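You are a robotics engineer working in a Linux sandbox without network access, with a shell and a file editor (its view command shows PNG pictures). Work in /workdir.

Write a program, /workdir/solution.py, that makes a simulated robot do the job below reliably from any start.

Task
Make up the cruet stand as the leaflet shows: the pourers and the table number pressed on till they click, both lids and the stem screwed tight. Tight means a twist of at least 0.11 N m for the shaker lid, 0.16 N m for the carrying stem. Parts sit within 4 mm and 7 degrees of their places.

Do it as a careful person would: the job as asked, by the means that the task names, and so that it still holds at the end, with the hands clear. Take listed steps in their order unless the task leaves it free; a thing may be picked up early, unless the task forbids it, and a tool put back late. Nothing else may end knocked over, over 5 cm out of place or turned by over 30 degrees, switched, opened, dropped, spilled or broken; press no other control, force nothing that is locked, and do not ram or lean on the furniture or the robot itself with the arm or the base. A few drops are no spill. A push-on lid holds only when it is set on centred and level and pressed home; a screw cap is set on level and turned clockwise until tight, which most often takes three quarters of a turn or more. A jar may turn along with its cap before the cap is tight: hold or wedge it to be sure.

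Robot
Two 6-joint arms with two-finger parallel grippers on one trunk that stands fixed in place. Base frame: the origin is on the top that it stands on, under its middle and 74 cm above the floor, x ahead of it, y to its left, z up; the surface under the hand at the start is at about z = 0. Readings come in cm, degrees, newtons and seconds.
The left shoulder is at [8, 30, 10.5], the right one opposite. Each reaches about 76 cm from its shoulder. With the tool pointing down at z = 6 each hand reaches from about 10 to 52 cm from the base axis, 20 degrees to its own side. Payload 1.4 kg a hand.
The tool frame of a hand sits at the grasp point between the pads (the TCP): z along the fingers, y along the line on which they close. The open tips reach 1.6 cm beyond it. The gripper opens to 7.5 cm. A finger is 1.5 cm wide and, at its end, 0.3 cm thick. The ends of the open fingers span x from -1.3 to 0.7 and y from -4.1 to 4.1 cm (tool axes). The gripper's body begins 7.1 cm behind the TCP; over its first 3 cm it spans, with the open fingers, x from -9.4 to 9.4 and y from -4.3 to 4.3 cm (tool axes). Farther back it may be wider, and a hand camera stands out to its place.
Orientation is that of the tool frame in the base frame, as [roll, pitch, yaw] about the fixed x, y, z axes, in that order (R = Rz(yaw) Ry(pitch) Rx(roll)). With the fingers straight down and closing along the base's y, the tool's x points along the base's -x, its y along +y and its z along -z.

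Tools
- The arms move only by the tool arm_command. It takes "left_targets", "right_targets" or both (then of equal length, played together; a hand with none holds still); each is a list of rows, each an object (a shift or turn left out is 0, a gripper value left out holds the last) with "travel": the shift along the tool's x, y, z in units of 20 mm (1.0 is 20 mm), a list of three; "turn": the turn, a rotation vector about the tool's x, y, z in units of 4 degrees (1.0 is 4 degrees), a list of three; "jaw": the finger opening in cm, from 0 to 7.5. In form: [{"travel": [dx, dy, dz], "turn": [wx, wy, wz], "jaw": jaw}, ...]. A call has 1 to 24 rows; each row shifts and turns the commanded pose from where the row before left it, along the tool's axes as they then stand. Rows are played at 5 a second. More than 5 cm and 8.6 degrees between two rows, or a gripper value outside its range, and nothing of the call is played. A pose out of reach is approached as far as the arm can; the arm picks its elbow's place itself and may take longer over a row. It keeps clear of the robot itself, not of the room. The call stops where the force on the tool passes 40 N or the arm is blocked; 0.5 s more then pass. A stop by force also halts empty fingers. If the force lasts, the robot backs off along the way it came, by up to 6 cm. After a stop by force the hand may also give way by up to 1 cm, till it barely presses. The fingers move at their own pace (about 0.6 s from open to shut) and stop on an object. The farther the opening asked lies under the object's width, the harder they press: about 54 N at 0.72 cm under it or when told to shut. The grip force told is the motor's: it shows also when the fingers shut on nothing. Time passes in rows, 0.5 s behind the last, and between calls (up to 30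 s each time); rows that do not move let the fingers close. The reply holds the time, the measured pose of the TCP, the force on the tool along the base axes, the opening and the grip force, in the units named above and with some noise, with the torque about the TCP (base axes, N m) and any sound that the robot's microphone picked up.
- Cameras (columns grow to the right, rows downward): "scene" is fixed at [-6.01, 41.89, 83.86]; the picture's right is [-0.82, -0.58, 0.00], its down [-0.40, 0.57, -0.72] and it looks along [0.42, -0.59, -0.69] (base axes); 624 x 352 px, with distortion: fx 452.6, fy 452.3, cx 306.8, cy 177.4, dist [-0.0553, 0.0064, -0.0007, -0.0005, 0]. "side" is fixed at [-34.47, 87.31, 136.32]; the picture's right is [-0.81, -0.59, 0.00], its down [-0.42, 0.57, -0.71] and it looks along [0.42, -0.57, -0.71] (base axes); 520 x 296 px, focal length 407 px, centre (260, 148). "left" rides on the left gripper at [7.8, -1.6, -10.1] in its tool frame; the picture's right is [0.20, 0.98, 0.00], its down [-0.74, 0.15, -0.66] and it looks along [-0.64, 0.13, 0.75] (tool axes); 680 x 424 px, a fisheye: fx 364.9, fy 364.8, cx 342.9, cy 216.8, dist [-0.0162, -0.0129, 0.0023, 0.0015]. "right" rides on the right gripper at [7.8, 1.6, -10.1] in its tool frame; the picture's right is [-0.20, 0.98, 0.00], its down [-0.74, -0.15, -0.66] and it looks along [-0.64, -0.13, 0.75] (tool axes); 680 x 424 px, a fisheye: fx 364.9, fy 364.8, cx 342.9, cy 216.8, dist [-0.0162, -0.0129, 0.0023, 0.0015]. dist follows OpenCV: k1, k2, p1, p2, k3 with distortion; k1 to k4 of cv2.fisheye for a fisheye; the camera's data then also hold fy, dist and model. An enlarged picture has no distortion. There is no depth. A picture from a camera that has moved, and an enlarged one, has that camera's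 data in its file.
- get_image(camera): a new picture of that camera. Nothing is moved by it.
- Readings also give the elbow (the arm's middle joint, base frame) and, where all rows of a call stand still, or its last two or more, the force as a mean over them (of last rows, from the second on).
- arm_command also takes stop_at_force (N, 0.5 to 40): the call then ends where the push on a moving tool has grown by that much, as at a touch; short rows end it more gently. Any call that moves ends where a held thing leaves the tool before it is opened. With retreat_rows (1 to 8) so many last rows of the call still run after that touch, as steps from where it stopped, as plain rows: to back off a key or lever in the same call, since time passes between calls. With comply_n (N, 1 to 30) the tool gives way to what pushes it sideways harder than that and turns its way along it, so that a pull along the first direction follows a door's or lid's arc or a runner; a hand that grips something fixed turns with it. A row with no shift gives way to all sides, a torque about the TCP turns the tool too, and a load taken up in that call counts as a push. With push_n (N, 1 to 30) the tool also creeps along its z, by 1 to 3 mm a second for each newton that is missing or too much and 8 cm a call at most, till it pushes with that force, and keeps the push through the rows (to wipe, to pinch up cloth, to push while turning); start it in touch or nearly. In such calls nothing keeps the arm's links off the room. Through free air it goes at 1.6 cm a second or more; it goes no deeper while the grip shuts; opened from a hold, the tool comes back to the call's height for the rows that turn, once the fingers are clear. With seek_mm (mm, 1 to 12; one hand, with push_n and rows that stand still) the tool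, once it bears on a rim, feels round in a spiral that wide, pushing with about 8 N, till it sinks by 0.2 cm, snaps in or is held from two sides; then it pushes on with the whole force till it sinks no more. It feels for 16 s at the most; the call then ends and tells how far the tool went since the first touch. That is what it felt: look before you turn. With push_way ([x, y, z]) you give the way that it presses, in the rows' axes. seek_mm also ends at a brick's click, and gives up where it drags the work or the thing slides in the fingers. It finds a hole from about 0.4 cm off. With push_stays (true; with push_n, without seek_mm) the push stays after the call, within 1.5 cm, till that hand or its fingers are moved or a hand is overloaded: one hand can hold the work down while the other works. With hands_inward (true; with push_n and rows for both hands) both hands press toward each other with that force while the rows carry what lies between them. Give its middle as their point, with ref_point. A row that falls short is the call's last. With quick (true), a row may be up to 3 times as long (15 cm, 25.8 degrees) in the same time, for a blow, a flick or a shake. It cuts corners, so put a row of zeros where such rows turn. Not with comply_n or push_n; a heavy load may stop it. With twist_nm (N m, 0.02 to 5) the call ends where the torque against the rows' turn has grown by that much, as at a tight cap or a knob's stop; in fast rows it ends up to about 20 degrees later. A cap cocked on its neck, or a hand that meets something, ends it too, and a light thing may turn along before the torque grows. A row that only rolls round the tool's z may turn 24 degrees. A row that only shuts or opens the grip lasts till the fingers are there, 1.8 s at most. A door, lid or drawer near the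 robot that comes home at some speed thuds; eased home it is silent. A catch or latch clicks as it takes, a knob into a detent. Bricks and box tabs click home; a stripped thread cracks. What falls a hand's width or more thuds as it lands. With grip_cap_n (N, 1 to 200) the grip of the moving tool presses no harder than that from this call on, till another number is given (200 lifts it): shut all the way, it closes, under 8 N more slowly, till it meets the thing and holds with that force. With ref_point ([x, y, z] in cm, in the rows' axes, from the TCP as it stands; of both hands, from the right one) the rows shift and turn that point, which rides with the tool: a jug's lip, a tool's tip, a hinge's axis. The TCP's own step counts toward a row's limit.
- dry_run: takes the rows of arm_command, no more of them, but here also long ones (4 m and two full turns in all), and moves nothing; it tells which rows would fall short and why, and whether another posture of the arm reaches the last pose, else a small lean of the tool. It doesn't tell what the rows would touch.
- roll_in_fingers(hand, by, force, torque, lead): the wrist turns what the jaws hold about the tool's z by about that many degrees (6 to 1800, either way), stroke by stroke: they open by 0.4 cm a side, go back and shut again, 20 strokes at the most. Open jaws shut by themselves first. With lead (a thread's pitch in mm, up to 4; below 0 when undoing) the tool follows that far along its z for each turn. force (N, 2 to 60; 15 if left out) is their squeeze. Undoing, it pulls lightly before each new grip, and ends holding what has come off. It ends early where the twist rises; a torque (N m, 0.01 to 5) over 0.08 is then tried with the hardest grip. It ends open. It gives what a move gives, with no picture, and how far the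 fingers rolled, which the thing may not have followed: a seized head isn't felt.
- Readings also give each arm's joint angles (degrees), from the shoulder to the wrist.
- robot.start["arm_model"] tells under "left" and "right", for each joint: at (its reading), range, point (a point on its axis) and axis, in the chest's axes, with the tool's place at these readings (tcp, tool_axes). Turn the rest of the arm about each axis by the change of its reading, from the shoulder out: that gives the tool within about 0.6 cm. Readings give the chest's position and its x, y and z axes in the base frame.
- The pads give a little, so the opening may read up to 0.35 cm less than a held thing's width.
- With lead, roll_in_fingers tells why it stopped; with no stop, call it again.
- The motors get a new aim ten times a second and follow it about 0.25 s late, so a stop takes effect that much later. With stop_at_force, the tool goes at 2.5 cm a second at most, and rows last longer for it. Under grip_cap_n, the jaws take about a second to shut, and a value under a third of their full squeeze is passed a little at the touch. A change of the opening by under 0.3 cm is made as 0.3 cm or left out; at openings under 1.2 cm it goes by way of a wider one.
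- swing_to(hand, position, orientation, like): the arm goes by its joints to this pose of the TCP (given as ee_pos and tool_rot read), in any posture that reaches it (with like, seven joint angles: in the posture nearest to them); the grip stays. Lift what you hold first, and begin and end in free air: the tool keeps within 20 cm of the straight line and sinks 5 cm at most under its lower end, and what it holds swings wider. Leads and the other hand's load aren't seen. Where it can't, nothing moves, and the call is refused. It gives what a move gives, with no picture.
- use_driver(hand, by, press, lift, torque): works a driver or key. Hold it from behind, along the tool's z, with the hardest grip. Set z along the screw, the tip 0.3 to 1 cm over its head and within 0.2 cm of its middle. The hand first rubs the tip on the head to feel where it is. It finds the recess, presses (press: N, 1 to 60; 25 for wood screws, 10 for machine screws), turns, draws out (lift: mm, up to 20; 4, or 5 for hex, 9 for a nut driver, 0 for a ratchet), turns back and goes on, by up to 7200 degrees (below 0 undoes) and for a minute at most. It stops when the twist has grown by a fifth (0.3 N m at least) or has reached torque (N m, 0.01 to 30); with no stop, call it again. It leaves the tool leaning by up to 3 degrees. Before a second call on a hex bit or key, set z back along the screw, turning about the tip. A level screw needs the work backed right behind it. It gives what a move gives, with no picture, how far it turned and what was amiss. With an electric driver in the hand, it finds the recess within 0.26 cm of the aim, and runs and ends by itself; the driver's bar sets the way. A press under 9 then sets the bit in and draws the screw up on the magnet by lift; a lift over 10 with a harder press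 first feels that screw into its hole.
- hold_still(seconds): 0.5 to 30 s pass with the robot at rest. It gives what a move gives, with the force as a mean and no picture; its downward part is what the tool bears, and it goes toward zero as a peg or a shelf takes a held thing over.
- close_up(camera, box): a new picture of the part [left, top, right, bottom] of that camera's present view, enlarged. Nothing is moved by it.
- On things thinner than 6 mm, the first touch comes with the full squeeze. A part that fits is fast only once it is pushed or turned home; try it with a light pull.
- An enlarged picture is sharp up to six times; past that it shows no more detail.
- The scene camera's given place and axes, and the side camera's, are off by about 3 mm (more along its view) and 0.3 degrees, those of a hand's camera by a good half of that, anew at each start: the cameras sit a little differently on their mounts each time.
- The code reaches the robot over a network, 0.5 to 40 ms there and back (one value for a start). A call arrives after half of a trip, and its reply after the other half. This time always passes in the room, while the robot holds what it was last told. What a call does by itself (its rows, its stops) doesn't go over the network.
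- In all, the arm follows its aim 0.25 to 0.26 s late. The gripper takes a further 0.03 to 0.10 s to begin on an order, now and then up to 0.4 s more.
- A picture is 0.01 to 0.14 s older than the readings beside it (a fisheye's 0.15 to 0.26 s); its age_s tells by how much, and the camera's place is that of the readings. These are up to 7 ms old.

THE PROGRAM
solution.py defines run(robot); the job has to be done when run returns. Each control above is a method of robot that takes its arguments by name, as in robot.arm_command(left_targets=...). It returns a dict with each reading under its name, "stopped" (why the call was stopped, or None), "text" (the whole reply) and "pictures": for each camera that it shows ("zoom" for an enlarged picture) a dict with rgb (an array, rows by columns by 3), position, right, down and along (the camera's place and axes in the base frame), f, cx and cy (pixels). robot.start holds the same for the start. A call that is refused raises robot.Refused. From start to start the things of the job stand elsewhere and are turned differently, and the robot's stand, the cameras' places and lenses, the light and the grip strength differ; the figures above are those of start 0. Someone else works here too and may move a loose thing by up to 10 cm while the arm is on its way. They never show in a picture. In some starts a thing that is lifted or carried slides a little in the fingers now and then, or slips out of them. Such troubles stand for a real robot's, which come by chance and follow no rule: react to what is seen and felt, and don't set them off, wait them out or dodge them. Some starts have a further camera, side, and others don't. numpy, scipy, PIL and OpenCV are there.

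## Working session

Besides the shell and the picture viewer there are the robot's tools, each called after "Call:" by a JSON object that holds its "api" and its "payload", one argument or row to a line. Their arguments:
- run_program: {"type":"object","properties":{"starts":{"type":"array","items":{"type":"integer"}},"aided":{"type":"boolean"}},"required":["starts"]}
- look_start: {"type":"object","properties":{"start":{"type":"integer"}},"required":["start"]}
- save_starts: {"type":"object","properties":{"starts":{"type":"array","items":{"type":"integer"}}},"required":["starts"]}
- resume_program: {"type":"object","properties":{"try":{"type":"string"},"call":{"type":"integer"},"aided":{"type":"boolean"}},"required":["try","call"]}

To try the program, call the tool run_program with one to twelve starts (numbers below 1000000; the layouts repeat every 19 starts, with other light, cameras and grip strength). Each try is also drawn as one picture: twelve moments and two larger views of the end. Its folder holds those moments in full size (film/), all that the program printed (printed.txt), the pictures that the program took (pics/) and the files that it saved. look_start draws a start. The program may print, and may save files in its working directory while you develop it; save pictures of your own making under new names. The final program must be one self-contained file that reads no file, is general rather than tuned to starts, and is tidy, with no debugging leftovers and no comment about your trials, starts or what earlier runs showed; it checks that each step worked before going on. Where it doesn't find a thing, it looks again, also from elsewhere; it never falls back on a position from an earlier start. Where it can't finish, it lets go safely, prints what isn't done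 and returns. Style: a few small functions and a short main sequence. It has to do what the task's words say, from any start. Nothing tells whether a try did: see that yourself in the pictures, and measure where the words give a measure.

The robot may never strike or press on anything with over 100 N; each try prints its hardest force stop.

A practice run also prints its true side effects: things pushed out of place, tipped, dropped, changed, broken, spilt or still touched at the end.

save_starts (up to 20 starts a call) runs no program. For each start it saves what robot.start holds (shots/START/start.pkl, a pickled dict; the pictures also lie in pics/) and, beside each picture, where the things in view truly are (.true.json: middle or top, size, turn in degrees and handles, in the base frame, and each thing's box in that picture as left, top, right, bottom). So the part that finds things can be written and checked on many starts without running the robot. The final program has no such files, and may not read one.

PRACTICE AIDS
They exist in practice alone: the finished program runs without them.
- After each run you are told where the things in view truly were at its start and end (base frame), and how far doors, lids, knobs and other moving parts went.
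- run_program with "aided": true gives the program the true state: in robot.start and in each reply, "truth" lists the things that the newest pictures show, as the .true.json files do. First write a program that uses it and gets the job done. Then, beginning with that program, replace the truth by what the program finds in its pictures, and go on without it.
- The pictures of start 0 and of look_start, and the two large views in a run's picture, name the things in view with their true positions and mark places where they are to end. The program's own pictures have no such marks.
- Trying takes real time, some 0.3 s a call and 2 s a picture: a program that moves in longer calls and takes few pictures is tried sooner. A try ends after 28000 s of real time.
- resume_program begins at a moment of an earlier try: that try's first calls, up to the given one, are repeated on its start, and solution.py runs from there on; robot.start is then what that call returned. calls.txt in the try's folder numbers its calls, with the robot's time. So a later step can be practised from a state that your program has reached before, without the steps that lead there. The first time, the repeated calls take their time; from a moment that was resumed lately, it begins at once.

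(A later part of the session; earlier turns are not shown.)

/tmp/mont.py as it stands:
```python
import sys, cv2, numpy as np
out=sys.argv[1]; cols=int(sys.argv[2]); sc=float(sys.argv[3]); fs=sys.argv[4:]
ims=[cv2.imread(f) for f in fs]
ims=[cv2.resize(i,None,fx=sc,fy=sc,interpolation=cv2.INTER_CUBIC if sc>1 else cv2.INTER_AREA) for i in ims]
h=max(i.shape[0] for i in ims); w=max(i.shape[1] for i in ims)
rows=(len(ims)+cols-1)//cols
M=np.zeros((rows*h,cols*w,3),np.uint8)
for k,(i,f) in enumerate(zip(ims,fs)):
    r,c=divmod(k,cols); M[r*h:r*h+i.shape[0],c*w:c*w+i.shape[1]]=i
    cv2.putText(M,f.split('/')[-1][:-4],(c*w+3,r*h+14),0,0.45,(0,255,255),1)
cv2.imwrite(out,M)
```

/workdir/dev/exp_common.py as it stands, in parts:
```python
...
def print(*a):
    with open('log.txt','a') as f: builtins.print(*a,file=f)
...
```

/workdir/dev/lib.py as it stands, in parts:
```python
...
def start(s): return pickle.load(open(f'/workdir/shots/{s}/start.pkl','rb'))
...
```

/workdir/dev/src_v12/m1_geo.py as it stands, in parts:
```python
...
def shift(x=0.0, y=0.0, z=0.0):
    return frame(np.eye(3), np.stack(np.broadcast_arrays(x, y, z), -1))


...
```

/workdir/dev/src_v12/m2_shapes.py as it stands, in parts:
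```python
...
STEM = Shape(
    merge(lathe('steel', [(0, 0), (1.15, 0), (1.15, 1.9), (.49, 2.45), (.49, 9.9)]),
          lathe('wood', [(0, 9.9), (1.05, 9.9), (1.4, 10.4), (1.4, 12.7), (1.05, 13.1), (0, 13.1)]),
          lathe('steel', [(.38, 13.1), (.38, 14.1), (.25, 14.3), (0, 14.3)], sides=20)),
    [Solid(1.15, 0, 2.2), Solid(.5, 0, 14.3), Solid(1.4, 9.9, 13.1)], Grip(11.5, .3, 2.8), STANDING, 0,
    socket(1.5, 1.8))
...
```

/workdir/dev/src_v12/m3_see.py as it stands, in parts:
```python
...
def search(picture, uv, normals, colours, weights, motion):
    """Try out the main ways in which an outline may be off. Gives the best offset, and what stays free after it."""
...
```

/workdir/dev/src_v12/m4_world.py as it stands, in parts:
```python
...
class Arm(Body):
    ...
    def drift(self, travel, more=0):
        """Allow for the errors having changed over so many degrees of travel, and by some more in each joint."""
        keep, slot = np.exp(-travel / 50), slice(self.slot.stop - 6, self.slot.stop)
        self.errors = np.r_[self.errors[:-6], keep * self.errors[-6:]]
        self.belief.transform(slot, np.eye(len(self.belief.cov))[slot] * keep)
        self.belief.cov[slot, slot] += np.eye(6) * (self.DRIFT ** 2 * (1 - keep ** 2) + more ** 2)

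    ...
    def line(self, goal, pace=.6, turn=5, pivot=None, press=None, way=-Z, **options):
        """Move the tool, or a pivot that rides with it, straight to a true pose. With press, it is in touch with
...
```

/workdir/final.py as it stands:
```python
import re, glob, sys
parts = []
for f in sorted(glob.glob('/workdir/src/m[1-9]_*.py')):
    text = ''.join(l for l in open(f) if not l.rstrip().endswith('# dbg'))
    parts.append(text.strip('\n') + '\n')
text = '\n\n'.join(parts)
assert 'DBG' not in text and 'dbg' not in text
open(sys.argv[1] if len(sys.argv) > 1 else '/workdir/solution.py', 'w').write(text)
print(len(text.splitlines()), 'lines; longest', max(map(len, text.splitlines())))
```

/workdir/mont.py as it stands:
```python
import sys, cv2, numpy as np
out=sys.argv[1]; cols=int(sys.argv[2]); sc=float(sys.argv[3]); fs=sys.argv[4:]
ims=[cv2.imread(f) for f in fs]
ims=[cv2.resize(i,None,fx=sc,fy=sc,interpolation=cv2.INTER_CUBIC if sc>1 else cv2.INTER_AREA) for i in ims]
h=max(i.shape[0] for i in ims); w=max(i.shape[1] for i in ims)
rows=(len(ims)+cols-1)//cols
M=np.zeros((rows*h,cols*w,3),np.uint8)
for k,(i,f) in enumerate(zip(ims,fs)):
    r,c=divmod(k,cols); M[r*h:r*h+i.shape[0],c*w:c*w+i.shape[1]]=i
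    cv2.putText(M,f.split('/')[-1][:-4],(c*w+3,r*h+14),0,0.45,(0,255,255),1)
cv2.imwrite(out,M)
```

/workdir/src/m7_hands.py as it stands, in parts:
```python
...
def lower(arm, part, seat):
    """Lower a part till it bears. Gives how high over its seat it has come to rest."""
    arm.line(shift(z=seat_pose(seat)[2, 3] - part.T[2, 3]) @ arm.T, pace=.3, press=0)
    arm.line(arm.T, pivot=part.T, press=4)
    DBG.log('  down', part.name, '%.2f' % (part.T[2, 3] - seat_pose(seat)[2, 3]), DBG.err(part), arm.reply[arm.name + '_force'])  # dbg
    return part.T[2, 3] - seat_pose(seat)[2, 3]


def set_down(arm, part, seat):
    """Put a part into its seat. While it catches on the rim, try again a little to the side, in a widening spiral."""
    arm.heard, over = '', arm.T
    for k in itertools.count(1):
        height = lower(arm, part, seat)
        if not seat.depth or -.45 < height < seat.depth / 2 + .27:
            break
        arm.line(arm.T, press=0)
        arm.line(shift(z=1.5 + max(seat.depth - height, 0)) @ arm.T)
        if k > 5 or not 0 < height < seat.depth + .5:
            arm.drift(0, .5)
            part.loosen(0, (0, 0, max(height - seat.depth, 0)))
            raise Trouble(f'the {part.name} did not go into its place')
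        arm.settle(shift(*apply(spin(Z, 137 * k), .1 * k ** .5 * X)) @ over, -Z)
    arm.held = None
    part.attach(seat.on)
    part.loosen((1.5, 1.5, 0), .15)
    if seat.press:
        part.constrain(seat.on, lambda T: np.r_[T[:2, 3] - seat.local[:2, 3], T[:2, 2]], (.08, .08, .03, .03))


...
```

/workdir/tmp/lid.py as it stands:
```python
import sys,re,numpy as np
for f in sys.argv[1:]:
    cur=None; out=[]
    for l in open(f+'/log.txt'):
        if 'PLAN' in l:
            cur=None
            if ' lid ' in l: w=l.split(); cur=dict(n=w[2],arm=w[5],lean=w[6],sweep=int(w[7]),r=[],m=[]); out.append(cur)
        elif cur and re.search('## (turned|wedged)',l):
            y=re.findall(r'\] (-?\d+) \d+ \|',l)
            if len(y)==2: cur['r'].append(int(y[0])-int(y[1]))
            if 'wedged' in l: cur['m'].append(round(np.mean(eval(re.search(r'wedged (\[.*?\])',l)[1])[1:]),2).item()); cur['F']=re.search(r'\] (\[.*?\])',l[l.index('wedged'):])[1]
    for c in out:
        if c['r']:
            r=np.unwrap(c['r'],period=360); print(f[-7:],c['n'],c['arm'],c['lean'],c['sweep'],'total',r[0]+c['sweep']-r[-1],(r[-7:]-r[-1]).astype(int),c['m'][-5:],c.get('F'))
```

```bash
cd /workdir && p=runs/032_start216/pics; python3 mont.py tmp/m216.png 4 0.5 $p/534_left.png $p/536_right.png $p/537_zoom.png $p/538_zoom.png $p/539_zoom.png $p/540_left.png $p/541_right.png $p/542_zoom.png $p/544_left.png $p/548_right.png $p/550_right.png $p/551_zoom.png $p/558_right.png $p/560_right.png $p/561_zoom.png $p/565_right.png
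```

```text
(no output)
```

View /workdir/tmp/m216.png

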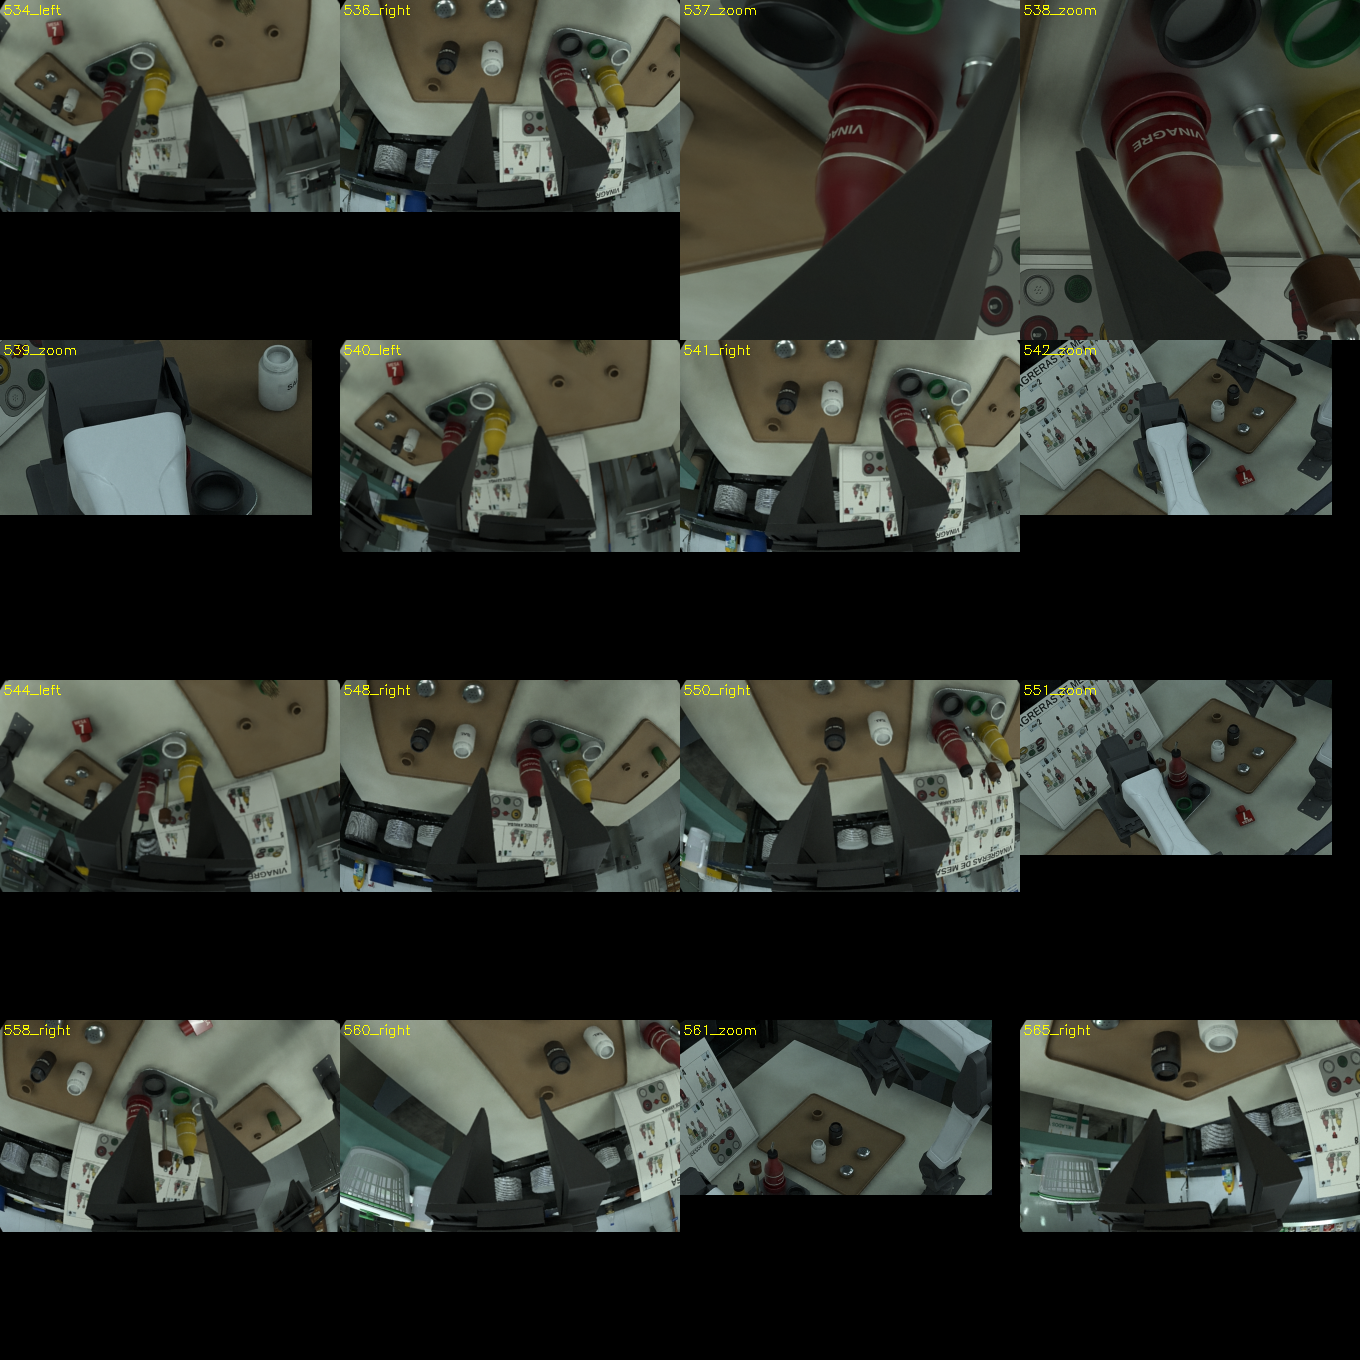

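```bash
cd /workdir && python3 - <<'E'
p='src/m7_hands.py'; s=open(p).read()
old=s[s.index("    arm.heard, over = '', arm.T\n"):s.index("            arm.drift(0, .5)\n")]
new='''    arm.heard, over = '', arm.T
    lowest = .1 if part.shape is STEM else -.45  # A stem that sinks past its thread's start is beside the stud.
    for k in itertools.count(1):
        height = lower(arm, part, seat)
        if not seat.depth or lowest < height < seat.depth / 2 + .27:
            break
        arm.line(arm.T, press=0)
        arm.line(shift(z=1.5 + max(seat.depth - height, 0)) @ arm.T)
        if k > 5 or not lowest < height < seat.depth + .5:
'''
s=s.replace(old,new); open(p,'w').write(s)
E
grep -n "^STEM" src/m2_shapes.py; diff dev/src_v12/m7_hands.py src/m7_hands.py
echo "--- stem first 'down' heights in all logged runs"; grep -h "down stem" runs/0[2-3]*/log.txt | awk '{print $4}' | sort -n | tr '\n' ' '
echo; echo "--- lids"; python3 tmp/lid.py runs/027_* runs/033_* 2>&1 | cut -c1-200; cat build.sh
```

```text
111:STEM = Shape(
188a189
>     lowest = .1 if part.shape is STEM else -.45  # A stem that sinks past its thread's start is beside the stud.
191c192
<         if not seat.depth or -.45 < height < seat.depth / 2 + .27:
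---
>         if not seat.depth or lowest < height < seat.depth / 2 + .27:
195c196
<         if k > 5 or not 0 < height < seat.depth + .5:
---
>         if k > 5 or not lowest < height < seat.depth + .5:
--- stem first 'down' heights in all logged runs
0.28 0.28 0.30 0.30 0.30 0.31 0.31 0.31 0.32 0.32 0.32 0.33 0.33 0.33 0.34 0.34 0.34 0.34 0.34 0.34 0.35 0.35 0.35 0.35 0.36 0.36 0.36 0.37 0.37 0.37 0.37 0.38 0.38 0.38 0.38 0.38 0.38 0.38 0.39 0.39 0.39 0.39 0.39 0.39 0.39 0.40 0.40 0.40 0.40 0.40 0.40 0.40 0.40 0.41 0.41 0.41 0.42 0.43 0.43 0.43 0.43 0.44 0.44 0.45 0.45 0.46 0.46 0.48 0.53 1.05 1.08 1.08 1.13 1.14 1.17 1.17 1.18 1.28 
--- lids
tart147 first right -5 60 total 542 [250 192 135  77  21   0   0] [0.08, 0.18, 0.18] [-4.6, 4.6, 25.7]
tart147 second right -5 45 total 541 [194 151 107  63  25   0   0] [0.05, 0.14, 0.21] [-4.5, -5.2, 25.5]
tart149 first right -5 45 total 543 [153 108  67  24   0   0   0] [0.04, 0.1, 0.15, 0.14] [-3.9, 1.3, 25.0]
tart149 second right -5 60 total 548 [255 196 138  79  23   1   0] [0.02, 0.13, 0.15] [-4.2, -7.2, 24.4]
tart152 first right -10 45 total 540 [191 148 104  60  17   0   0] [0.06, 0.18, 0.22] [-5.6, 6.2, 24.4]
tart152 second right -5 30 total 541 [93 65 36 12  1  1  0] [0.04, 0.09, 0.15, 0.18, 0.2] [-2.9, -8.0, 25.3]
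tart153 first right -10 45 total 541 [196 153 110  68  25  -1   0] [0.07, 0.15, 0.16] [-6.4, 4.0, 24.9]
tart153 second right 35 75 total 542 [177 105  34  -1   0  -1   0] [-0.02, 0.04, 0.13, 0.09, 0.12] [-2.8, -5.2, 26.6]
tart154 first right -10 60 total 541 [246 188 130  71  15  -1   0] [0.05, 0.17, 0.18] [-7.0, 5.7, 27.0]
tart154 second right -5 30 total 542 [63 33 13  0  0  0  0] [0.06, 0.1, 0.16, 0.18, 0.14] [-3.5, -5.3, 25.6]
tart155 first right -5 30 total 542 [51 25  5  0 -1  0  0] [0.08, 0.1, 0.17, 0.16, 0.12] [-4.6, 2.9, 25.4]
tart155 second right -5 45 total 542 [149 106  63  23   0   0   0] [-0.01, 0.09, 0.15, 0.12] [-3.7, -5.4, 26.9]
tart156 first right -10 45 total 541 [151 108  65  25   0   0   0] [0.03, 0.11, 0.25, 0.16] [-4.5, 5.1, 27.3]
tart156 second right -10 30 total 542 [79 51 25  5  0  0  0] [0.03, 0.1, 0.15, 0.17, 0.18] [-3.4, -7.9, 26.5]
tart157 first right 0 105 total 542 [437 337 235 132  34   0   0] [0.01, 0.15, 0.16] [-3.6, 7.2, 25.4]
tart157 second right -10 30 total 544 [91 62 35 10  1  1  0] [0.0, 0.08, 0.16, 0.18, 0.14] [-4.5, -7.0, 24.6]
tart158 first right 40 75 total 541 [322 249 176 103  35   0   0] [0.04, 0.16, 0.2] [-3.7, 3.4, 24.2]
tart158 second right 35 75 total 542 [321 248 175 102  30   0   0] [0.04, 0.14, 0.15] [-6.1, -5.4, 23.4]
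tart159 second right -5 45 total 542 [148 105  61  20   0   0   0] [0.04, 0.11, 0.19, 0.2] [-4.3, -8.1, 24.5]
#!/bin/bash
# usage: build.sh extra.py...   (dev build)
cd /workdir/src; cat m1_geo.py dbg.py m[2-9]_*.py "$@" > ../solution.py
```

```bash
cd /workdir && ./build.sh && python3 -c "import ast;ast.parse(open('solution.py').read())"
```

```text
(no output)
```

Call:
{"api": "run_program", "payload": {
  "starts": [221,202],
  "aided": true
}}

```text
start 221: the program ran to its end; ended at 1919 s after 1211 calls; force stops 0; side effects: none; picture: runs/036_start221/film.png
truly, at the start (base frame, cm): cruet stand base middle [38.0, -22.5, 1.3], turned -90.0 degrees; small oil cruet middle [45.4, 9.8, 5.7], turned -88.0 degrees; small vinegar cruet middle [47.6, -1.0, 5.7], turned -60.0 degrees; glazed salt shaker middle [38.1, -41.2, 3.4], turned -151.0 degrees; glazed pepper shaker middle [36.3, -53.1, 3.4], turned -85.0 degrees; toothpick holder middle [26.6, 3.6, 3.7], turned -88.0 degrees; cruet pourer middle [35.4, 9.4, 3.3], turned -88.0 degrees; cruet pourer middle [50.6, -11.0, 1.3], turned -120.0 degrees; shaker lid middle [26.6, -46.0, 1.4], turned -85.0 degrees; shaker lid middle [27.3, -53.9, 1.4], turned -85.0 degrees; carrying stem middle [46.2, -57.3, 7.6], turned -85.0 degrees; table number middle [47.4, -40.8, 1.3], turned 46.0 degrees; cruet tray middle [36.7, -52.1, 1.1], turned -85.0 degrees; cruet tray middle [36.5, 4.4, 0.9], turned -88.0 degrees; salad spinner basket middle [35.0, -100.5, 16.9], turned to -0.0 degrees (shut 0.0, open 360.0); burger press plunger middle [6.0, -97.0, 30.2], slid to -0.0 (shut 0.0, open 8.5)
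truly, at the end (base frame, cm): cruet stand base middle [38.1, -22.5, 1.3], turned -90.0 degrees; small oil cruet middle [41.1, -16.4, 6.2], turned -96.0 degrees; small vinegar cruet middle [41.1, -28.6, 6.2], turned -30.0 degrees; glazed salt shaker middle [34.4, -16.3, 3.9], turned 83.0 degrees; glazed pepper shaker middle [34.2, -28.6, 3.9], turned 12.0 degrees; toothpick holder middle [34.1, -22.5, 4.2], turned -127.0 degrees; cruet pourer middle [41.1, -16.4, 13.0], turned -92.0 degrees; cruet pourer middle [41.1, -28.6, 13.0], turned -93.0 degrees; shaker lid middle [34.4, -16.3, 6.9], turned 58.0 degrees; shaker lid middle [34.2, -28.6, 6.9], turned -131.0 degrees; carrying stem middle [41.1, -22.5, 8.6], turned -15.0 degrees; table number middle [41.1, -22.5, 17.1], turned 92.0 degrees; cruet tray middle [36.6, -52.1, 1.1], turned -85.0 degrees; leaflet middle [64.5, -22.5, 13.3], turned -90.0 degrees; cruet tray middle [36.6, 4.4, 0.9], turned -88.0 degrees
truly, parts that move: salad spinner basket turns from 0 (shut) to 360 (open) degrees: -0 at the start, -0 to -0 on the way, -0 at the end; burger press plunger slides from 0 (shut) to 85 (open) mm: -0 at the start, -0 to -0 on the way, -0 at the end

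start 202: the program ran to its end; ended at 1796 s after 1105 calls; force stops 0; side effects: none; picture: runs/036_start202/film.png
truly, at the start (base frame, cm): cruet stand base middle [38.0, -22.5, 1.3], turned -90.0 degrees; small oil cruet middle [45.4, 9.8, 5.7], turned -88.0 degrees; small vinegar cruet middle [47.6, -1.0, 5.7], turned -60.0 degrees; glazed salt shaker middle [38.1, -41.2, 3.4], turned -151.0 degrees; glazed pepper shaker middle [36.3, -53.1, 3.4], turned -85.0 degrees; toothpick holder middle [26.6, 3.6, 3.7], turned -88.0 degrees; cruet pourer middle [35.4, 9.4, 3.3], turned -88.0 degrees; cruet pourer middle [50.6, -11.0, 1.3], turned -120.0 degrees; shaker lid middle [26.6, -46.0, 1.4], turned -85.0 degrees; shaker lid middle [27.3, -53.9, 1.4], turned -85.0 degrees; carrying stem middle [46.2, -57.3, 7.6], turned -85.0 degrees; table number middle [47.4, -40.8, 1.3], turned 46.0 degrees; cruet tray middle [36.7, -52.1, 1.1], turned -85.0 degrees; cruet tray middle [36.5, 4.4, 0.9], turned -88.0 degrees; spray arm tray middle [30.0, 20.5, -24.4], turned -90.0 degrees; salad spinner basket middle [35.0, -100.5, 16.9], turned to -0.0 degrees (shut 0.0, open 360.0)
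truly, at the end (base frame, cm): cruet stand base middle [38.1, -22.5, 1.3], turned -90.0 degrees; small oil cruet middle [41.0, -16.4, 6.2], turned -97.0 degrees; small vinegar cruet middle [41.0, -28.7, 6.2], turned -97.0 degrees; glazed salt shaker middle [34.4, -16.3, 3.9], turned 133.0 degrees; glazed pepper shaker middle [34.2, -28.5, 3.9], turned -15.0 degrees; toothpick holder middle [34.1, -22.5, 4.2], turned -126.0 degrees; cruet pourer middle [41.0, -16.4, 13.0], turned -91.0 degrees; cruet pourer middle [41.0, -28.7, 13.0], turned -91.0 degrees; shaker lid middle [34.4, -16.3, 6.9], turned 85.0 degrees; shaker lid middle [34.2, -28.5, 6.9], turned -154.0 degrees; carrying stem middle [41.1, -22.5, 8.6], turned -18.0 degrees; table number middle [41.1, -22.5, 17.1], turned 91.0 degrees; cruet tray middle [36.7, -52.1, 1.1], turned -85.0 degrees; cruet tray middle [36.5, 4.4, 0.9], turned -88.0 degrees; leaflet middle [64.5, -22.5, 13.3], turned -90.0 degrees
truly, parts that move: salad spinner basket turns from 0 (shut) to 360 (open) degrees: -0 at the start, -0 to -0 on the way, -0 at the end
```

```bash
cd /workdir && python3 tmp/lid.py runs/036_* | cut -c1-200; for r in runs/036_*; do echo "== $r"; cat $r/printed.txt; grep -E "TROUBLE|PLAN" $r/log.txt | cut -c1-120; done; grep -E "## wedged" runs/036_start221/log.txt | cut -c1-230
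```

```text
tart202 first right -10 60 total 541 [246 187 128  70  16  -1   0] [0.01, 0.12, 0.14] [-4.5, 4.3, 25.4]
tart202 second right -5 30 total 542 [0 0 0 0 0 0 0] [0.14, 0.08, 0.1, 0.08, 0.13] [-4.8, -5.7, 24.1]
tart221 first right -10 60 total 542 [189 131  73  14   0   0   0] [0.03, 0.11, 0.13, 0.13] [-6.0, 3.8, 24.1]
tart221 second right -5 30 total 541 [-1  0 -1 -1  0 -1  0] [0.1, 0.14, 0.08, 0.08, 0.14] [-3.5, -5.0, 23.9]
== runs/036_start202
[24|75] PLAN second pourer 14.2 right 115 0  [0. 1. 0.] [ 24.   -28.77   1.25]
[55|136] PLAN table number 27.3 right 140 0  [ 0.48  0.84 -0.26] [22.86 20.02  1.55]
[80|193] PLAN stem 4.1 right 35 135 stand [0. 0. 1.] [3.   0.   1.45]
[216|437] PLAN oil cruet 2.2 left 45 0 stand [0. 0. 1.] [3.  6.2 0.9]
[257|500] PLAN vinegar cruet 4.0 right -20 0 stand [0. 0. 1.] [ 3.  -6.2  0.9]
[302|578] PLAN first pourer 2.4 right 20 0 oil cruet [0. 0. 1.] [0.   0.   9.15]
[345|655] PLAN turn first pourer 7.3 right 25 135
[377|697] PLAN second pourer 8.4 right 70 0 vinegar cruet [0. 0. 1.] [0.   0.   9.15]
[415|758] PLAN turn second pourer 7.4 right 25 135
[438|790] PLAN salt shaker 2.6 right 40 0 stand [0. 0. 1.] [-3.8  6.2  0.9]
[474|838] PLAN pepper shaker 3.2 right -20 0 stand [0. 0. 1.] [-3.8 -6.2  0.9]
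[514|891] PLAN first lid 14.9 right -10 60 salt shaker [0. 0. 1.] [0.   0.   4.95]
[646|1112] PLAN second lid 20.4 right -5 30 pepper shaker [0. 0. 1.] [0.   0.   4.95]
[990|1615] PLAN toothpick holder 5.6 right 45 0 stand [0. 0. 1.] [-4.   0.   0.9]
[1045|1697] PLAN table number 13.9 left 90 0 stem [0. 0. 1.] [ 0.   0.  13.1]
[1080|1754] PLAN table number 2.7 right 30 0 stem [0. 0. 1.] [ 0.   0.  13.1]
== runs/036_start221
[40|109] PLAN second pourer 14.3 right 115 0  [0. 1. 0.] [ 24.   -16.77   1.25]
[69|165] PLAN table number 27.9 right 140 0  [ 0.48  0.84 -0.26] [22.86 24.02  1.55]
[93|218] PLAN stem 4.0 right 35 135 stand [0. 0. 1.] [3.   0.   1.45]
[218|450] PLAN oil cruet 2.2 left 45 0 stand [0. 0. 1.] [3.  6.2 0.9]
[267|518] PLAN vinegar cruet 3.7 right -20 0 stand [0. 0. 1.] [ 3.  -6.2  0.9]
[316|593] PLAN first pourer 2.4 right 20 0 oil cruet [0. 0. 1.] [0.   0.   9.15]
[369|677] PLAN turn first pourer 7.3 right 25 135
[414|733] PLAN second pourer 8.7 right 75 0 vinegar cruet [0. 0. 1.] [0.   0.   9.15]
[465|811] PLAN turn second pourer 7.4 right 25 135
[491|850] PLAN salt shaker 2.6 right 40 0 stand [0. 0. 1.] [-3.8  6.2  0.9]
[540|918] PLAN pepper shaker 3.0 right -20 0 stand [0. 0. 1.] [-3.8 -6.2  0.9]
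[584|973] PLAN first lid 15.8 right -5 60 salt shaker [0. 0. 1.] [0.   0.   4.95]
[597|993] TROUBLE the first lid is not where it was
[608|1002] PLAN first lid 14.6 right -10 60 salt shaker [0. 0. 1.] [0.   0.   4.95]
[751|1238] PLAN second lid 21.2 right -5 30 pepper shaker [0. 0. 1.] [0.   0.   4.95]
[1087|1728] PLAN toothpick holder 5.6 right 45 0 stand [0. 0. 1.] [-4.   0.   0.9]
[1136|1799] PLAN table number 14.4 left 90 0 stem [0. 0. 1.] [ 0.   0.  13.1]
[1184|1876] PLAN table number 2.7 right 30 0 stem [0. 0. 1.] [ 0.   0.  13.1]
[715|1187]   ## wedged [-0.05, 0.0, 0.04, 0.0, 0.09] [-5.9, 4.9, 23.0] [-0.03, 0.13, 0.09] z 7.00 3.65 [34.4, -16.4, 6.9] -155 0 | [34.4, -16.4, 3.9] -144 0 | [-1.09 -0.48  0.09] tilt 0/0
[726|1203]   ## wedged [-0.05, 0.09, 0.13, 0.07, 0.14] [-7.0, 3.1, 22.5] [-0.12, 0.06, 0.14] z 7.27 3.65 [34.5, -16.4, 6.9] 152 1 | [34.4, -16.3, 3.9] 177 1 | [-1.14 -0.46  0.06] tilt 0/1
[737|1218]   ## wedged [0.02, 0.1, 0.15, 0.1, 0.18] [-5.1, 3.7, 25.0] [0.02, 0.03, 0.18] z 7.01 3.65 [34.4, -16.4, 6.8] 102 0 | [34.4, -16.4, 3.9] 127 0 | [-1.02 -0.41  0.15] tilt 0/0
[748|1234]   ## wedged [-0.01, 0.11, 0.11, 0.13, 0.17] [-6.0, 3.8, 24.1] [0.02, -0.03, 0.17] z 6.69 3.61 [34.5, -16.3, 6.9] 58 1 | [34.4, -16.3, 3.9] 83 1 | [-1.14 -0.55  0.02] tilt 0/1
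[919|1502]   ## wedged [-0.09, 0.03, 0.0, 0.0, 0.02] [-4.4, -3.9, 24.5] [-0.13, 0.12, 0.02] z 7.53 3.65 [34.3, -28.5, 6.9] -155 1 | [34.3, -28.6, 3.9] -75 1 | [-1.42 -0.8   0.09] tilt 3/1
[930|1517]   ## wedged [-0.05, 0.01, 0.01, -0.03, -0.01] [-4.2, -5.0, 23.9] [-0.24, 0.23, -0.01] z 7.38 3.65 [34.3, -28.5, 6.9] 177 0 | [34.3, -28.6, 3.9] -75 0 | [-1.32 -0.71  0.09] tilt 3/0
[941|1531]   ## wedged [-0.06, -0.02, 0.04, 0.02, 0.01] [-4.8, -5.1, 24.9] [-0.23, 0.23, 0.01] z 7.14 3.65 [34.3, -28.5, 6.9] 157 0 | [34.3, -28.6, 3.9] -75 0 | [-1.31 -0.69  0.07] tilt 3/0
[952|1546]   ## wedged [-0.02, 0.08, 0.06, 0.07, 0.15] [-2.8, -7.0, 25.9] [-0.16, 0.21, 0.15] z 7.55 3.65 [34.2, -28.5, 6.9] 132 0 | [34.2, -28.6, 3.9] -85 0 | [-1.21 -0.68  0.05] tilt 3/0
[963|1561]   ## wedged [-0.01, 0.08, 0.13, 0.07, 0.06] [-4.6, -5.7, 22.9] [-0.25, 0.22, 0.06] z 7.10 3.65 [34.2, -28.5, 6.9] 115 0 | [34.2, -28.6, 3.9] -103 0 | [-1.28 -0.68  0.04] tilt 3/0
[974|1576]   ## wedged [-0.07, 0.06, 0.1, 0.09, 0.09] [-4.7, -5.8, 24.0] [-0.27, 0.3, 0.09] z 7.42 3.65 [34.2, -28.5, 6.8] 91 0 | [34.2, -28.6, 3.9] -127 0 | [-1.29 -0.67  0.13] tilt 3/0
[985|1590]   ## wedged [-0.08, 0.05, 0.07, 0.08, 0.06] [-4.6, -6.7, 24.2] [-0.24, 0.26, 0.06] z 7.23 3.65 [34.2, -28.5, 6.9] 72 0 | [34.2, -28.6, 3.9] -146 0 | [-1.26 -0.67  0.02] tilt 3/0
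[996|1605]   ## wedged [-0.03, 0.09, 0.25, 0.08, 0.12] [-4.0, -5.9, 22.2] [-0.23, 0.14, 0.12] z 7.28 3.65 [34.2, -28.5, 6.9] 48 0 | [34.2, -28.6, 3.9] -169 0 | [-1.25 -0.65  0.01] tilt 3/0
[1007|1620]   ## wedged [-0.08, 0.06, 0.12, 0.07, 0.1] [-5.3, -5.1, 23.8] [-0.31, 0.19, 0.1] z 7.28 3.65 [34.3, -28.5, 6.8] 29 0 | [34.3, -28.5, 3.9] 171 0 | [-1.39 -0.67  0.11] tilt 3/0
[1018|1635]   ## wedged [-0.03, 0.06, 0.11, 0.12, 0.09] [-4.7, -5.9, 23.7] [-0.2, 0.29, 0.09] z 7.33 3.69 [34.2, -28.5, 6.8] 5 0 | [34.2, -28.6, 3.9] 148 0 | [-1.24 -0.65  0.1 ] tilt 3/0
[1029|1650]   ## wedged [-0.07, 0.08, 0.12, 0.12, 0.09] [-5.1, -6.0, 23.6] [-0.22, 0.25, 0.09] z 7.36 3.65 [34.2, -28.5, 6.9] -18 1 | [34.2, -28.5, 3.9] 124 1 | [-1.28 -0.66 -0.  ] tilt 3/1
[1040|1664]   ## wedged [-0.06, 0.09, 0.11, 0.08, 0.1] [-3.8, -6.4, 23.8] [-0.2, 0.33, 0.1] z 7.42 3.69 [34.1, -28.5, 6.9] -40 1 | [34.2, -28.6, 3.9] 103 1 | [-1.19 -0.65 -0.01] tilt 3/1
[1051|1679]   ## wedged [0.04, 0.04, 0.22, 0.11, 0.17] [-4.9, -4.9, 23.0] [-0.17, 0.08, 0.17] z 7.36 3.61 [34.3, -28.5, 6.9] -63 2 | [34.2, -28.5, 3.9] 80 2 | [-1.4  -0.66 -0.01] tilt 3/2
[1062|1694]   ## wedged [-0.05, 0.08, 0.09, 0.08, 0.08] [-4.9, -6.2, 24.8] [-0.31, 0.31, 0.08] z 7.30 3.65 [34.2, -28.5, 6.8] -86 0 | [34.2, -28.5, 3.9] 56 0 | [-1.29 -0.66  0.09] tilt 3/0
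[1073|1708]   ## wedged [-0.02, 0.13, 0.03, 0.1, 0.07] [-3.3, -4.6, 25.1] [-0.27, 0.24, 0.07] z 7.29 3.65 [34.2, -28.5, 6.8] -108 0 | [34.2, -28.5, 3.9] 35 0 | [-1.28 -0.64  0.09] tilt 3/0
[1084|1723]   ## wedged [-0.05, 0.12, 0.25, 0.13, 0.08] [-3.5, -5.0, 23.9] [-0.3, 0.4, 0.08] z 7.25 3.65 [34.2, -28.5, 6.8] -130 0 | [34.2, -28.5, 3.9] 12 0 | [-1.28 -0.64  0.08] tilt 3/0
```

```bash
cd /workdir && ls -la --time-style=full-iso runs/036_start221/calls.txt runs/036_start202/calls.txt; cat src/x_resume.py; echo ------; cat src/x5.py; echo ------; sed -n '/\[1062|/,/\[1087|/p' runs/036_start221/log.txt | cut -c1-220; grep -n "^LID" -A8 src/m2_shapes.py; grep -n "^Grip\|^Shape" src/m2_shapes.py
```

```text
-rw-r--r-- 1 agent agent 26152 1970-01-01 00:00:00.000000000 +0000 runs/036_start202/calls.txt
-rw-r--r-- 1 agent agent 28716 1970-01-01 00:00:00.000000000 +0000 runs/036_start221/calls.txt


def revive(robot, back=()):
    """Dev only: rebuild the room from the truth."""
    for hand in back:
        robot.arm_command(**{hand + '_targets': [dict(travel=[0, 0, -.6])] * 5 + [{}]})
    start = dict(robot.hold_still(seconds=.5)); start['pictures'] = {}
    robot = DBG.wrap(robot)
    for c in 'left', 'right', 'scene':
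        start['pictures'][c] = robot.get_image(camera=c)['pictures'][c]
    start['arm_model'] = {h: {'point': [[6, y, 0]]} for h, y in (('left', 30), ('right', -30))}
    start['chest position'] = [0, 0, 10.5]
    type(robot).start = start
    room = Room(robot)
    things = {}

    def add():
        for name, shape in KINDS.items():
            if name in things:
                continue
            if name == 'leaflet':
                if 'stand' not in things: continue
                T = things['stand'].T @ pose(29 * Y, (17, 0, 0)); doubt = spread(1, (1, 2, .3))
            else:
                key = next(k for k in DBG.NAMES if k in name.split(' '))
                c = sorted([t for t in DBG.truth if t['name'] == DBG.NAMES[key] and 'size' in t and not any(b.shape is shape and length(middle(shape, b.T) - t['centre']) < 2 for b in things.values())], key=lambda t: (-t['centre'][2] // 3, -t['centre'][1]))
                if not c: continue
                t = c[0]
                T = shift(*t['centre']) @ spin(Z, t['yaw'] + (90 if t['tilt'] < 45 else -90)) @ spin(Y, t['tilt'] * (t['tilt'] > 45)) @ shift(z=-t['size'][2] / 2)
                doubt = spread((.3, .3, 1), (.1, .1, .05)) if t['tilt'] < 45 else spread(5, .2)
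            things[name] = Body(room.table, T, doubt, shape, name); room.things.append(things[name])
    add()
    for arm in room.arms:
        arm.line(shift(z=max(0, 20 - arm.T[2, 3])) @ arm.T, pace=1.5)
    for c in 'left', 'right', 'scene':
        robot.get_image(camera=c)
    add()
    for arm in room.arms:
        travel(room, arm, arm.lookout(heading(np.array([38, -12, 0]) - arm.base) + 20 * arm.side))
        for c in arm.name, 'scene':
            robot.get_image(camera=c)
        add()
    for part, seat in steps(things):
        if seated(part, seat, 3):
            part.attach(seat.on)
        elif part.shape.socket and not lying(part.T):
            room.things.append(Body(part, np.eye(4), np.zeros(6), part.shape.socket, 'socket'))
    for k in range(2):
        for arm in room.arms:
            travel(room, arm, arm.lookout(heading(things['stand'].T[:3, 3] - arm.base) + 15 * k * arm.side)); room.look(arm.camera)
        room.look(room.scene, things['stand'].T[:3, 3], 20)
    DBG.log('revived', [(n, DBG.err(t), t.parent.name) for n, t in things.items() if n != 'leaflet'][:3])
    return room, things
------


_mount = mount
def mount(room, part, seat, later=()):
    reason = _mount(room, part, seat, later)
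    if not later:
        raise Trouble('only the stem')
    return reason
DBG.final = lambda room: None
------
[1062|1694]   ##   wedge step 0.26 [-4.9, -6.2, 24.8] [-0.31, 0.31, 0.08] z 7.30 3.65 [34.2, -28.5, 6.8] -86 0 | [34.2, -28.5, 3.9] 56 0 | [-1.29 -0.66  0.09] tilt 3/0
[1062|1694]   ## wedged [-0.05, 0.08, 0.09, 0.08, 0.08] [-4.9, -6.2, 24.8] [-0.31, 0.31, 0.08] z 7.30 3.65 [34.2, -28.5, 6.8] -86 0 | [34.2, -28.5, 3.9] 56 0 | [-1.29 -0.66  0.09] tilt 3/0
[1066|1698] look 423 right |u|=3.0 stand:0.42/199 first_tray:0.64/21 second_tray:0.78/13 leaflet:0.88/29 oil_cruet:0.58/5 vinegar_cruet:0.19/72 stem:0.58/115 first_pourer:0.72/17 second_lid:0.65/57 second_pourer:0.64/61 
[1068|1701]   gripped second lid 3.65 51.7 [-1.18 -0.54 -0.01] tilt 3/0
[1069|1702]   ##   wedge step -0.00 [-3.0, -5.1, 21.6] [-0.29, 0.27, -0.02] z 7.76 3.65 [34.2, -28.5, 6.8] -86 0 | [34.2, -28.6, 3.9] 56 0 | [-1.28 -0.64  0.09] tilt 3/0
[1070|1704]   ##   wedge step 0.43 [-2.6, -4.4, 20.8] [-0.24, 0.13, 0.13] z 7.51 3.65 [34.2, -28.5, 6.9] -92 0 | [34.2, -28.6, 3.9] 51 0 | [-1.28 -0.64 -0.01] tilt 3/0
[1071|1705]   ##   wedge step 0.24 [-3.9, -6.3, 22.4] [-0.23, 0.16, 0.03] z 7.42 3.65 [34.2, -28.5, 6.9] -97 1 | [34.2, -28.5, 3.9] 46 1 | [-1.28 -0.64 -0.01] tilt 3/1
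[1072|1707]   ##   wedge step 0.37 [-3.2, -5.0, 22.9] [-0.27, 0.23, 0.1] z 7.33 3.65 [34.2, -28.5, 6.8] -102 0 | [34.2, -28.5, 3.9] 41 0 | [-1.28 -0.64  0.09] tilt 3/0
[1073|1708]   ##   wedge step 0.26 [-3.3, -4.6, 25.1] [-0.27, 0.24, 0.07] z 7.29 3.65 [34.2, -28.5, 6.8] -108 0 | [34.2, -28.5, 3.9] 35 0 | [-1.28 -0.64  0.09] tilt 3/0
[1073|1708]   ## wedged [-0.02, 0.13, 0.03, 0.1, 0.07] [-3.3, -4.6, 25.1] [-0.27, 0.24, 0.07] z 7.29 3.65 [34.2, -28.5, 6.8] -108 0 | [34.2, -28.5, 3.9] 35 0 | [-1.28 -0.64  0.09] tilt 3/0
[1077|1713] look 424 right |u|=3.5 stand:0.42/202 first_tray:0.67/19 second_tray:0.91/14 leaflet:0.95/31 vinegar_cruet:0.23/68 stem:0.57/117 first_pourer:0.61/17 salt_shaker:0.58/10 second_lid:0.70/58 second_pourer:0.64/
[1079|1716]   gripped second lid 3.69 51.9 [-1.18 -0.54 -0.02] tilt 3/0
[1080|1717]   ##   wedge step -0.00 [-2.1, -4.9, 22.3] [-0.31, 0.39, -0.05] z 7.68 3.69 [34.1, -28.5, 6.8] -108 0 | [34.1, -28.6, 3.9] 35 0 | [-1.18 -0.64  0.08] tilt 3/0
[1081|1718]   ##   wedge step 0.29 [-3.2, -5.4, 22.5] [-0.27, 0.19, 0.12] z 7.44 3.65 [34.2, -28.5, 6.9] -114 0 | [34.2, -28.5, 3.9] 29 0 | [-1.28 -0.64 -0.02] tilt 3/0
[1082|1720]   ##   wedge step 0.29 [-2.7, -4.4, 25.4] [-0.26, 0.36, 0.25] z 7.37 3.65 [34.2, -28.5, 6.8] -119 0 | [34.2, -28.5, 3.9] 23 0 | [-1.28 -0.64  0.08] tilt 3/0
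[1083|1722]   ##   wedge step 0.32 [-3.3, -6.3, 24.1] [-0.29, 0.39, 0.13] z 7.32 3.65 [34.2, -28.5, 6.8] -125 0 | [34.2, -28.5, 3.9] 18 0 | [-1.28 -0.64  0.08] tilt 3/0
[1084|1723]   ##   wedge step 0.24 [-3.5, -5.0, 23.9] [-0.3, 0.4, 0.08] z 7.25 3.65 [34.2, -28.5, 6.8] -130 0 | [34.2, -28.5, 3.9] 12 0 | [-1.28 -0.64  0.08] tilt 3/0
[1084|1723]   ## wedged [-0.05, 0.12, 0.25, 0.13, 0.08] [-3.5, -5.0, 23.9] [-0.3, 0.4, 0.08] z 7.25 3.65 [34.2, -28.5, 6.8] -130 0 | [34.2, -28.5, 3.9] 12 0 | [-1.28 -0.64  0.08] tilt 3/0
[1087|1728]   ## done [-0.4, -0.4, -0.3] [-0.01, -0.03, -0.03] z 12.56 5.47 [34.2, -28.6, 6.9] -131 0 | [34.2, -28.6, 3.9] 12 0 | [-1.28 -0.54 -0.02] tilt 3/0
108:LID = Shape(
109-    lathe('steel', [(0, 0), (1.9, 0), (1.9, 1), (1.76, 1.4), (1.53, 1.7), (.8, 1.87), (0, 1.9)]),
110-    [Solid(1.9, 0, 1.9)], Grip(.85, 1.2, 3.8), {0: 1, 180: .7}, 0)
111-STEM = Shape(
112-    merge(lathe('steel', [(0, 0), (1.15, 0), (1.15, 1.9), (.49, 2.45), (.49, 9.9)]),
113-          lathe('wood', [(0, 9.9), (1.05, 9.9), (1.4, 10.4), (1.4, 12.7), (1.05, 13.1), (0, 13.1)]),
114-          lathe('steel', [(.38, 13.1), (.38, 14.1), (.25, 14.3), (0, 14.3)], sides=20)),
115-    [Solid(1.15, 0, 2.2), Solid(.5, 0, 14.3), Solid(1.4, 9.9, 13.1)], Grip(11.5, .3, 2.8), STANDING, 0,
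116-    socket(1.5, 1.8))
17:Grip = namedtuple('Grip', 'height depth width yaws', defaults=[np.arange(0, 360, 15)])
19:Shape = namedtuple('Shape', 'mesh solids grip tilts turns socket', defaults=(None, {0: 1}, 360, None))
```

```bash
cd /workdir && python3 - <<'E'
import re,glob,numpy as np
for f in sorted(glob.glob('runs/02[2-7]_*/log.txt'))+sorted(glob.glob('runs/03[36]_*/log.txt')):
    cur=None; out=[]
    for l in open(f):
        if 'PLAN' in l:
            cur=None
            if ' lid ' in l: w=l.split(); cur=dict(n=w[2],arm=w[5],lean=w[6],sweep=int(w[7]),r=[],m=[]); out.append(cur)
        elif cur and '## wedged' in l:
            y=re.findall(r'\] (-?\d+) \d+ \|',l)
            if len(y)==2: cur['r'].append(int(y[0])-int(y[1])); cur['m'].append(eval(re.search(r'wedged (\[.*?\])',l)[1]))
    s=int(re.search(r'start(\d+)',f)[1])
    for c in out:
        if len(c['r'])>1:
            r=np.unwrap(c['r'],period=360); m=np.array(c['m']); at=np.r_[False,np.abs(r[:-1]-r[-1])<=2]; free=np.abs(r-r[-1])>24
            print('%3d L%2d %-6s %-5s %4s %3d zero %5.2f free %5.2f stop %5.2f n %d'%(s,s%19,c['n'],c['arm'],c['lean'],c['sweep'],m[:,0].mean(),m[free,1:].mean() if free.any() else np.nan,m[at,1:].mean() if at.any() else np.nan,at.sum()))
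E
```

```text
101 L 6 first  right  -10  60 zero -0.01 free   nan stop  0.16 n 1
101 L 6 second right   35  75 zero -0.07 free  0.01 stop  0.14 n 1
108 L13 first  right  -10  60 zero  0.03 free   nan stop  0.21 n 1
108 L13 second right   -5  30 zero  0.06 free  0.10 stop  0.22 n 2
113 L18 first  right  -10  60 zero -0.01 free   nan stop  0.17 n 1
113 L18 second right   -5  30 zero -0.06 free  0.01 stop  0.11 n 3
115 L 1 first  right   -5  45 zero  0.02 free   nan stop  0.15 n 1
115 L 1 second right   -5  30 zero  0.02 free  0.06 stop  0.17 n 2
118 L 4 first  right  -10  60 zero  0.00 free   nan stop  0.18 n 1
118 L 4 second right   35  75 zero -0.07 free  0.01 stop  0.12 n 3
119 L 5 first  right  -10  60 zero  0.02 free   nan stop  0.18 n 1
119 L 5 second right   -5  30 zero  0.04 free  0.04 stop  0.19 n 2
124 L10 first  right  -10  45 zero  0.01 free   nan stop  0.15 n 2
124 L10 second right   -5  30 zero  0.02 free  0.05 stop  0.17 n 1
125 L11 first  right   -5  60 zero  0.06 free   nan stop  0.20 n 1
125 L11 second right  -10  30 zero -0.02 free  0.00 stop  0.14 n 3
126 L12 first  right  -10  60 zero  0.01 free   nan stop  0.11 n 1
126 L12 second right   -5  45 zero  0.04 free   nan stop  0.19 n 1
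129 L15 first  right  -15  60 zero  0.02 free  0.11 stop  0.16 n 1
129 L15 second right  -10  30 zero  0.00 free  0.02 stop  0.15 n 3
131 L17 first  right   -5  45 zero  0.04 free  0.02 stop  0.21 n 1
131 L17 second right   -5  60 zero -0.05 free   nan stop  0.16 n 1
 95 L 0 first  right  -10  60 zero  0.03 free   nan stop  0.19 n 1
 95 L 0 second right   30  45 zero  0.00 free   nan stop  0.13 n 1
133 L 0 first  right    0  60 zero -0.01 free   nan stop  0.22 n 1
133 L 0 second right   -5  30 zero  0.01 free  0.06 stop  0.16 n 2
134 L 1 first  right  -10  45 zero  0.07 free   nan stop  0.17 n 1
134 L 1 second right  -10  30 zero -0.02 free  0.03 stop  0.17 n 2
145 L12 first  right  -10  60 zero  0.00 free   nan stop  0.14 n 1
145 L12 second right  -10  30 zero  0.01 free  0.04 stop  0.18 n 1
146 L13 first  right  -10  60 zero  0.03 free   nan stop  0.18 n 1
146 L13 second right   35  75 zero -0.05 free -0.05 stop  0.10 n 6
147 L14 second right   -5  60 zero -0.03 free   nan stop  0.17 n 1
148 L15 first  right   -5  60 zero  0.00 free   nan stop   nan n 0
148 L15 second right  -10  30 zero -0.01 free -0.01 stop  0.15 n 2
149 L16 first  right   20 135 zero  0.03 free   nan stop  0.17 n 1
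149 L16 second right   -5  60 zero -0.01 free   nan stop  0.16 n 1
150 L17 first  right   -5  45 zero  0.01 free   nan stop  0.11 n 1
150 L17 second right   -5  60 zero  0.01 free  0.04 stop  0.19 n 2
147 L14 first  right   -5  60 zero  0.06 free   nan stop  0.18 n 1
147 L14 second right   -5  45 zero -0.00 free  0.05 stop  0.21 n 1
149 L16 first  right   -5  45 zero  0.06 free   nan stop  0.14 n 2
149 L16 second right   -5  60 zero  0.02 free   nan stop  0.15 n 1
152 L 0 first  right  -10  45 zero  0.05 free   nan stop  0.22 n 1
152 L 0 second right   -5  30 zero  0.02 free  0.05 stop  0.19 n 2
153 L 1 first  right  -10  45 zero  0.04 free  0.07 stop  0.16 n 1
153 L 1 second right   35  75 zero -0.05 free -0.02 stop  0.12 n 3
154 L 2 first  right  -10  60 zero  0.04 free   nan stop  0.18 n 1
154 L 2 second right   -5  30 zero -0.01 free  0.02 stop  0.16 n 3
155 L 3 first  right   -5  30 zero  0.01 free  0.01 stop  0.15 n 3
155 L 3 second right   -5  45 zero -0.03 free   nan stop  0.14 n 2
156 L 4 first  right  -10  45 zero  0.00 free  0.03 stop  0.21 n 2
156 L 4 second right  -10  30 zero  0.03 free  0.02 stop  0.17 n 2
157 L 5 first  right    0 105 zero -0.02 free  0.01 stop  0.16 n 1
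157 L 5 second right  -10  30 zero  0.02 free  0.01 stop  0.16 n 2
158 L 6 first  right   40  75 zero  0.08 free  0.04 stop  0.20 n 1
158 L 6 second right   35  75 zero -0.09 free  0.04 stop  0.15 n 1
159 L 7 second right   -5  45 zero  0.04 free   nan stop  0.19 n 2
202 L12 first  right  -10  60 zero -0.02 free   nan stop  0.14 n 1
202 L12 second right   -5  30 zero -0.04 free -0.03 stop  0.10 n 13
221 L12 first  right  -10  60 zero -0.02 free   nan stop  0.13 n 2
221 L12 second right   -5  30 zero -0.05 free  0.00 stop  0.10 n 12
```

```bash
cd /workdir && python3 final.py && python3 tmp/lint.py solution.py; cp solution.py dev/final_v13.py && rm -rf dev/src_v13 && cp -r src dev/src_v13 && diff dev/final_v12.py solution.py; grep -c "DBG\|# dbg\|open(" solution.py; md5sum solution.py
```

```text
1781 lines; longest 120
unused top ['run']
unused methods Trouble []
unused methods Missing []
unused methods Picture []
unused methods Belief []
unused methods Body []
unused methods Arm []
unused methods Room []
unread attrs set()
undefined top name
undefined top colour
undefined top x
undefined top y
undefined top r
undefined top side
undefined top z
undefined top back
1467a1468
>     lowest = .1 if part.shape is STEM else -.45  # A stem that sinks past its thread's start is beside the stud.
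1470c1471
<         if not seat.depth or -.45 < height < seat.depth / 2 + .27:
---
>         if not seat.depth or lowest < height < seat.depth / 2 + .27:
1474c1475
<         if k > 5 or not 0 < height < seat.depth + .5:
---
>         if k > 5 or not lowest < height < seat.depth + .5:
0
17009f2e26daf023afd842548993f5e7  solution.py
```

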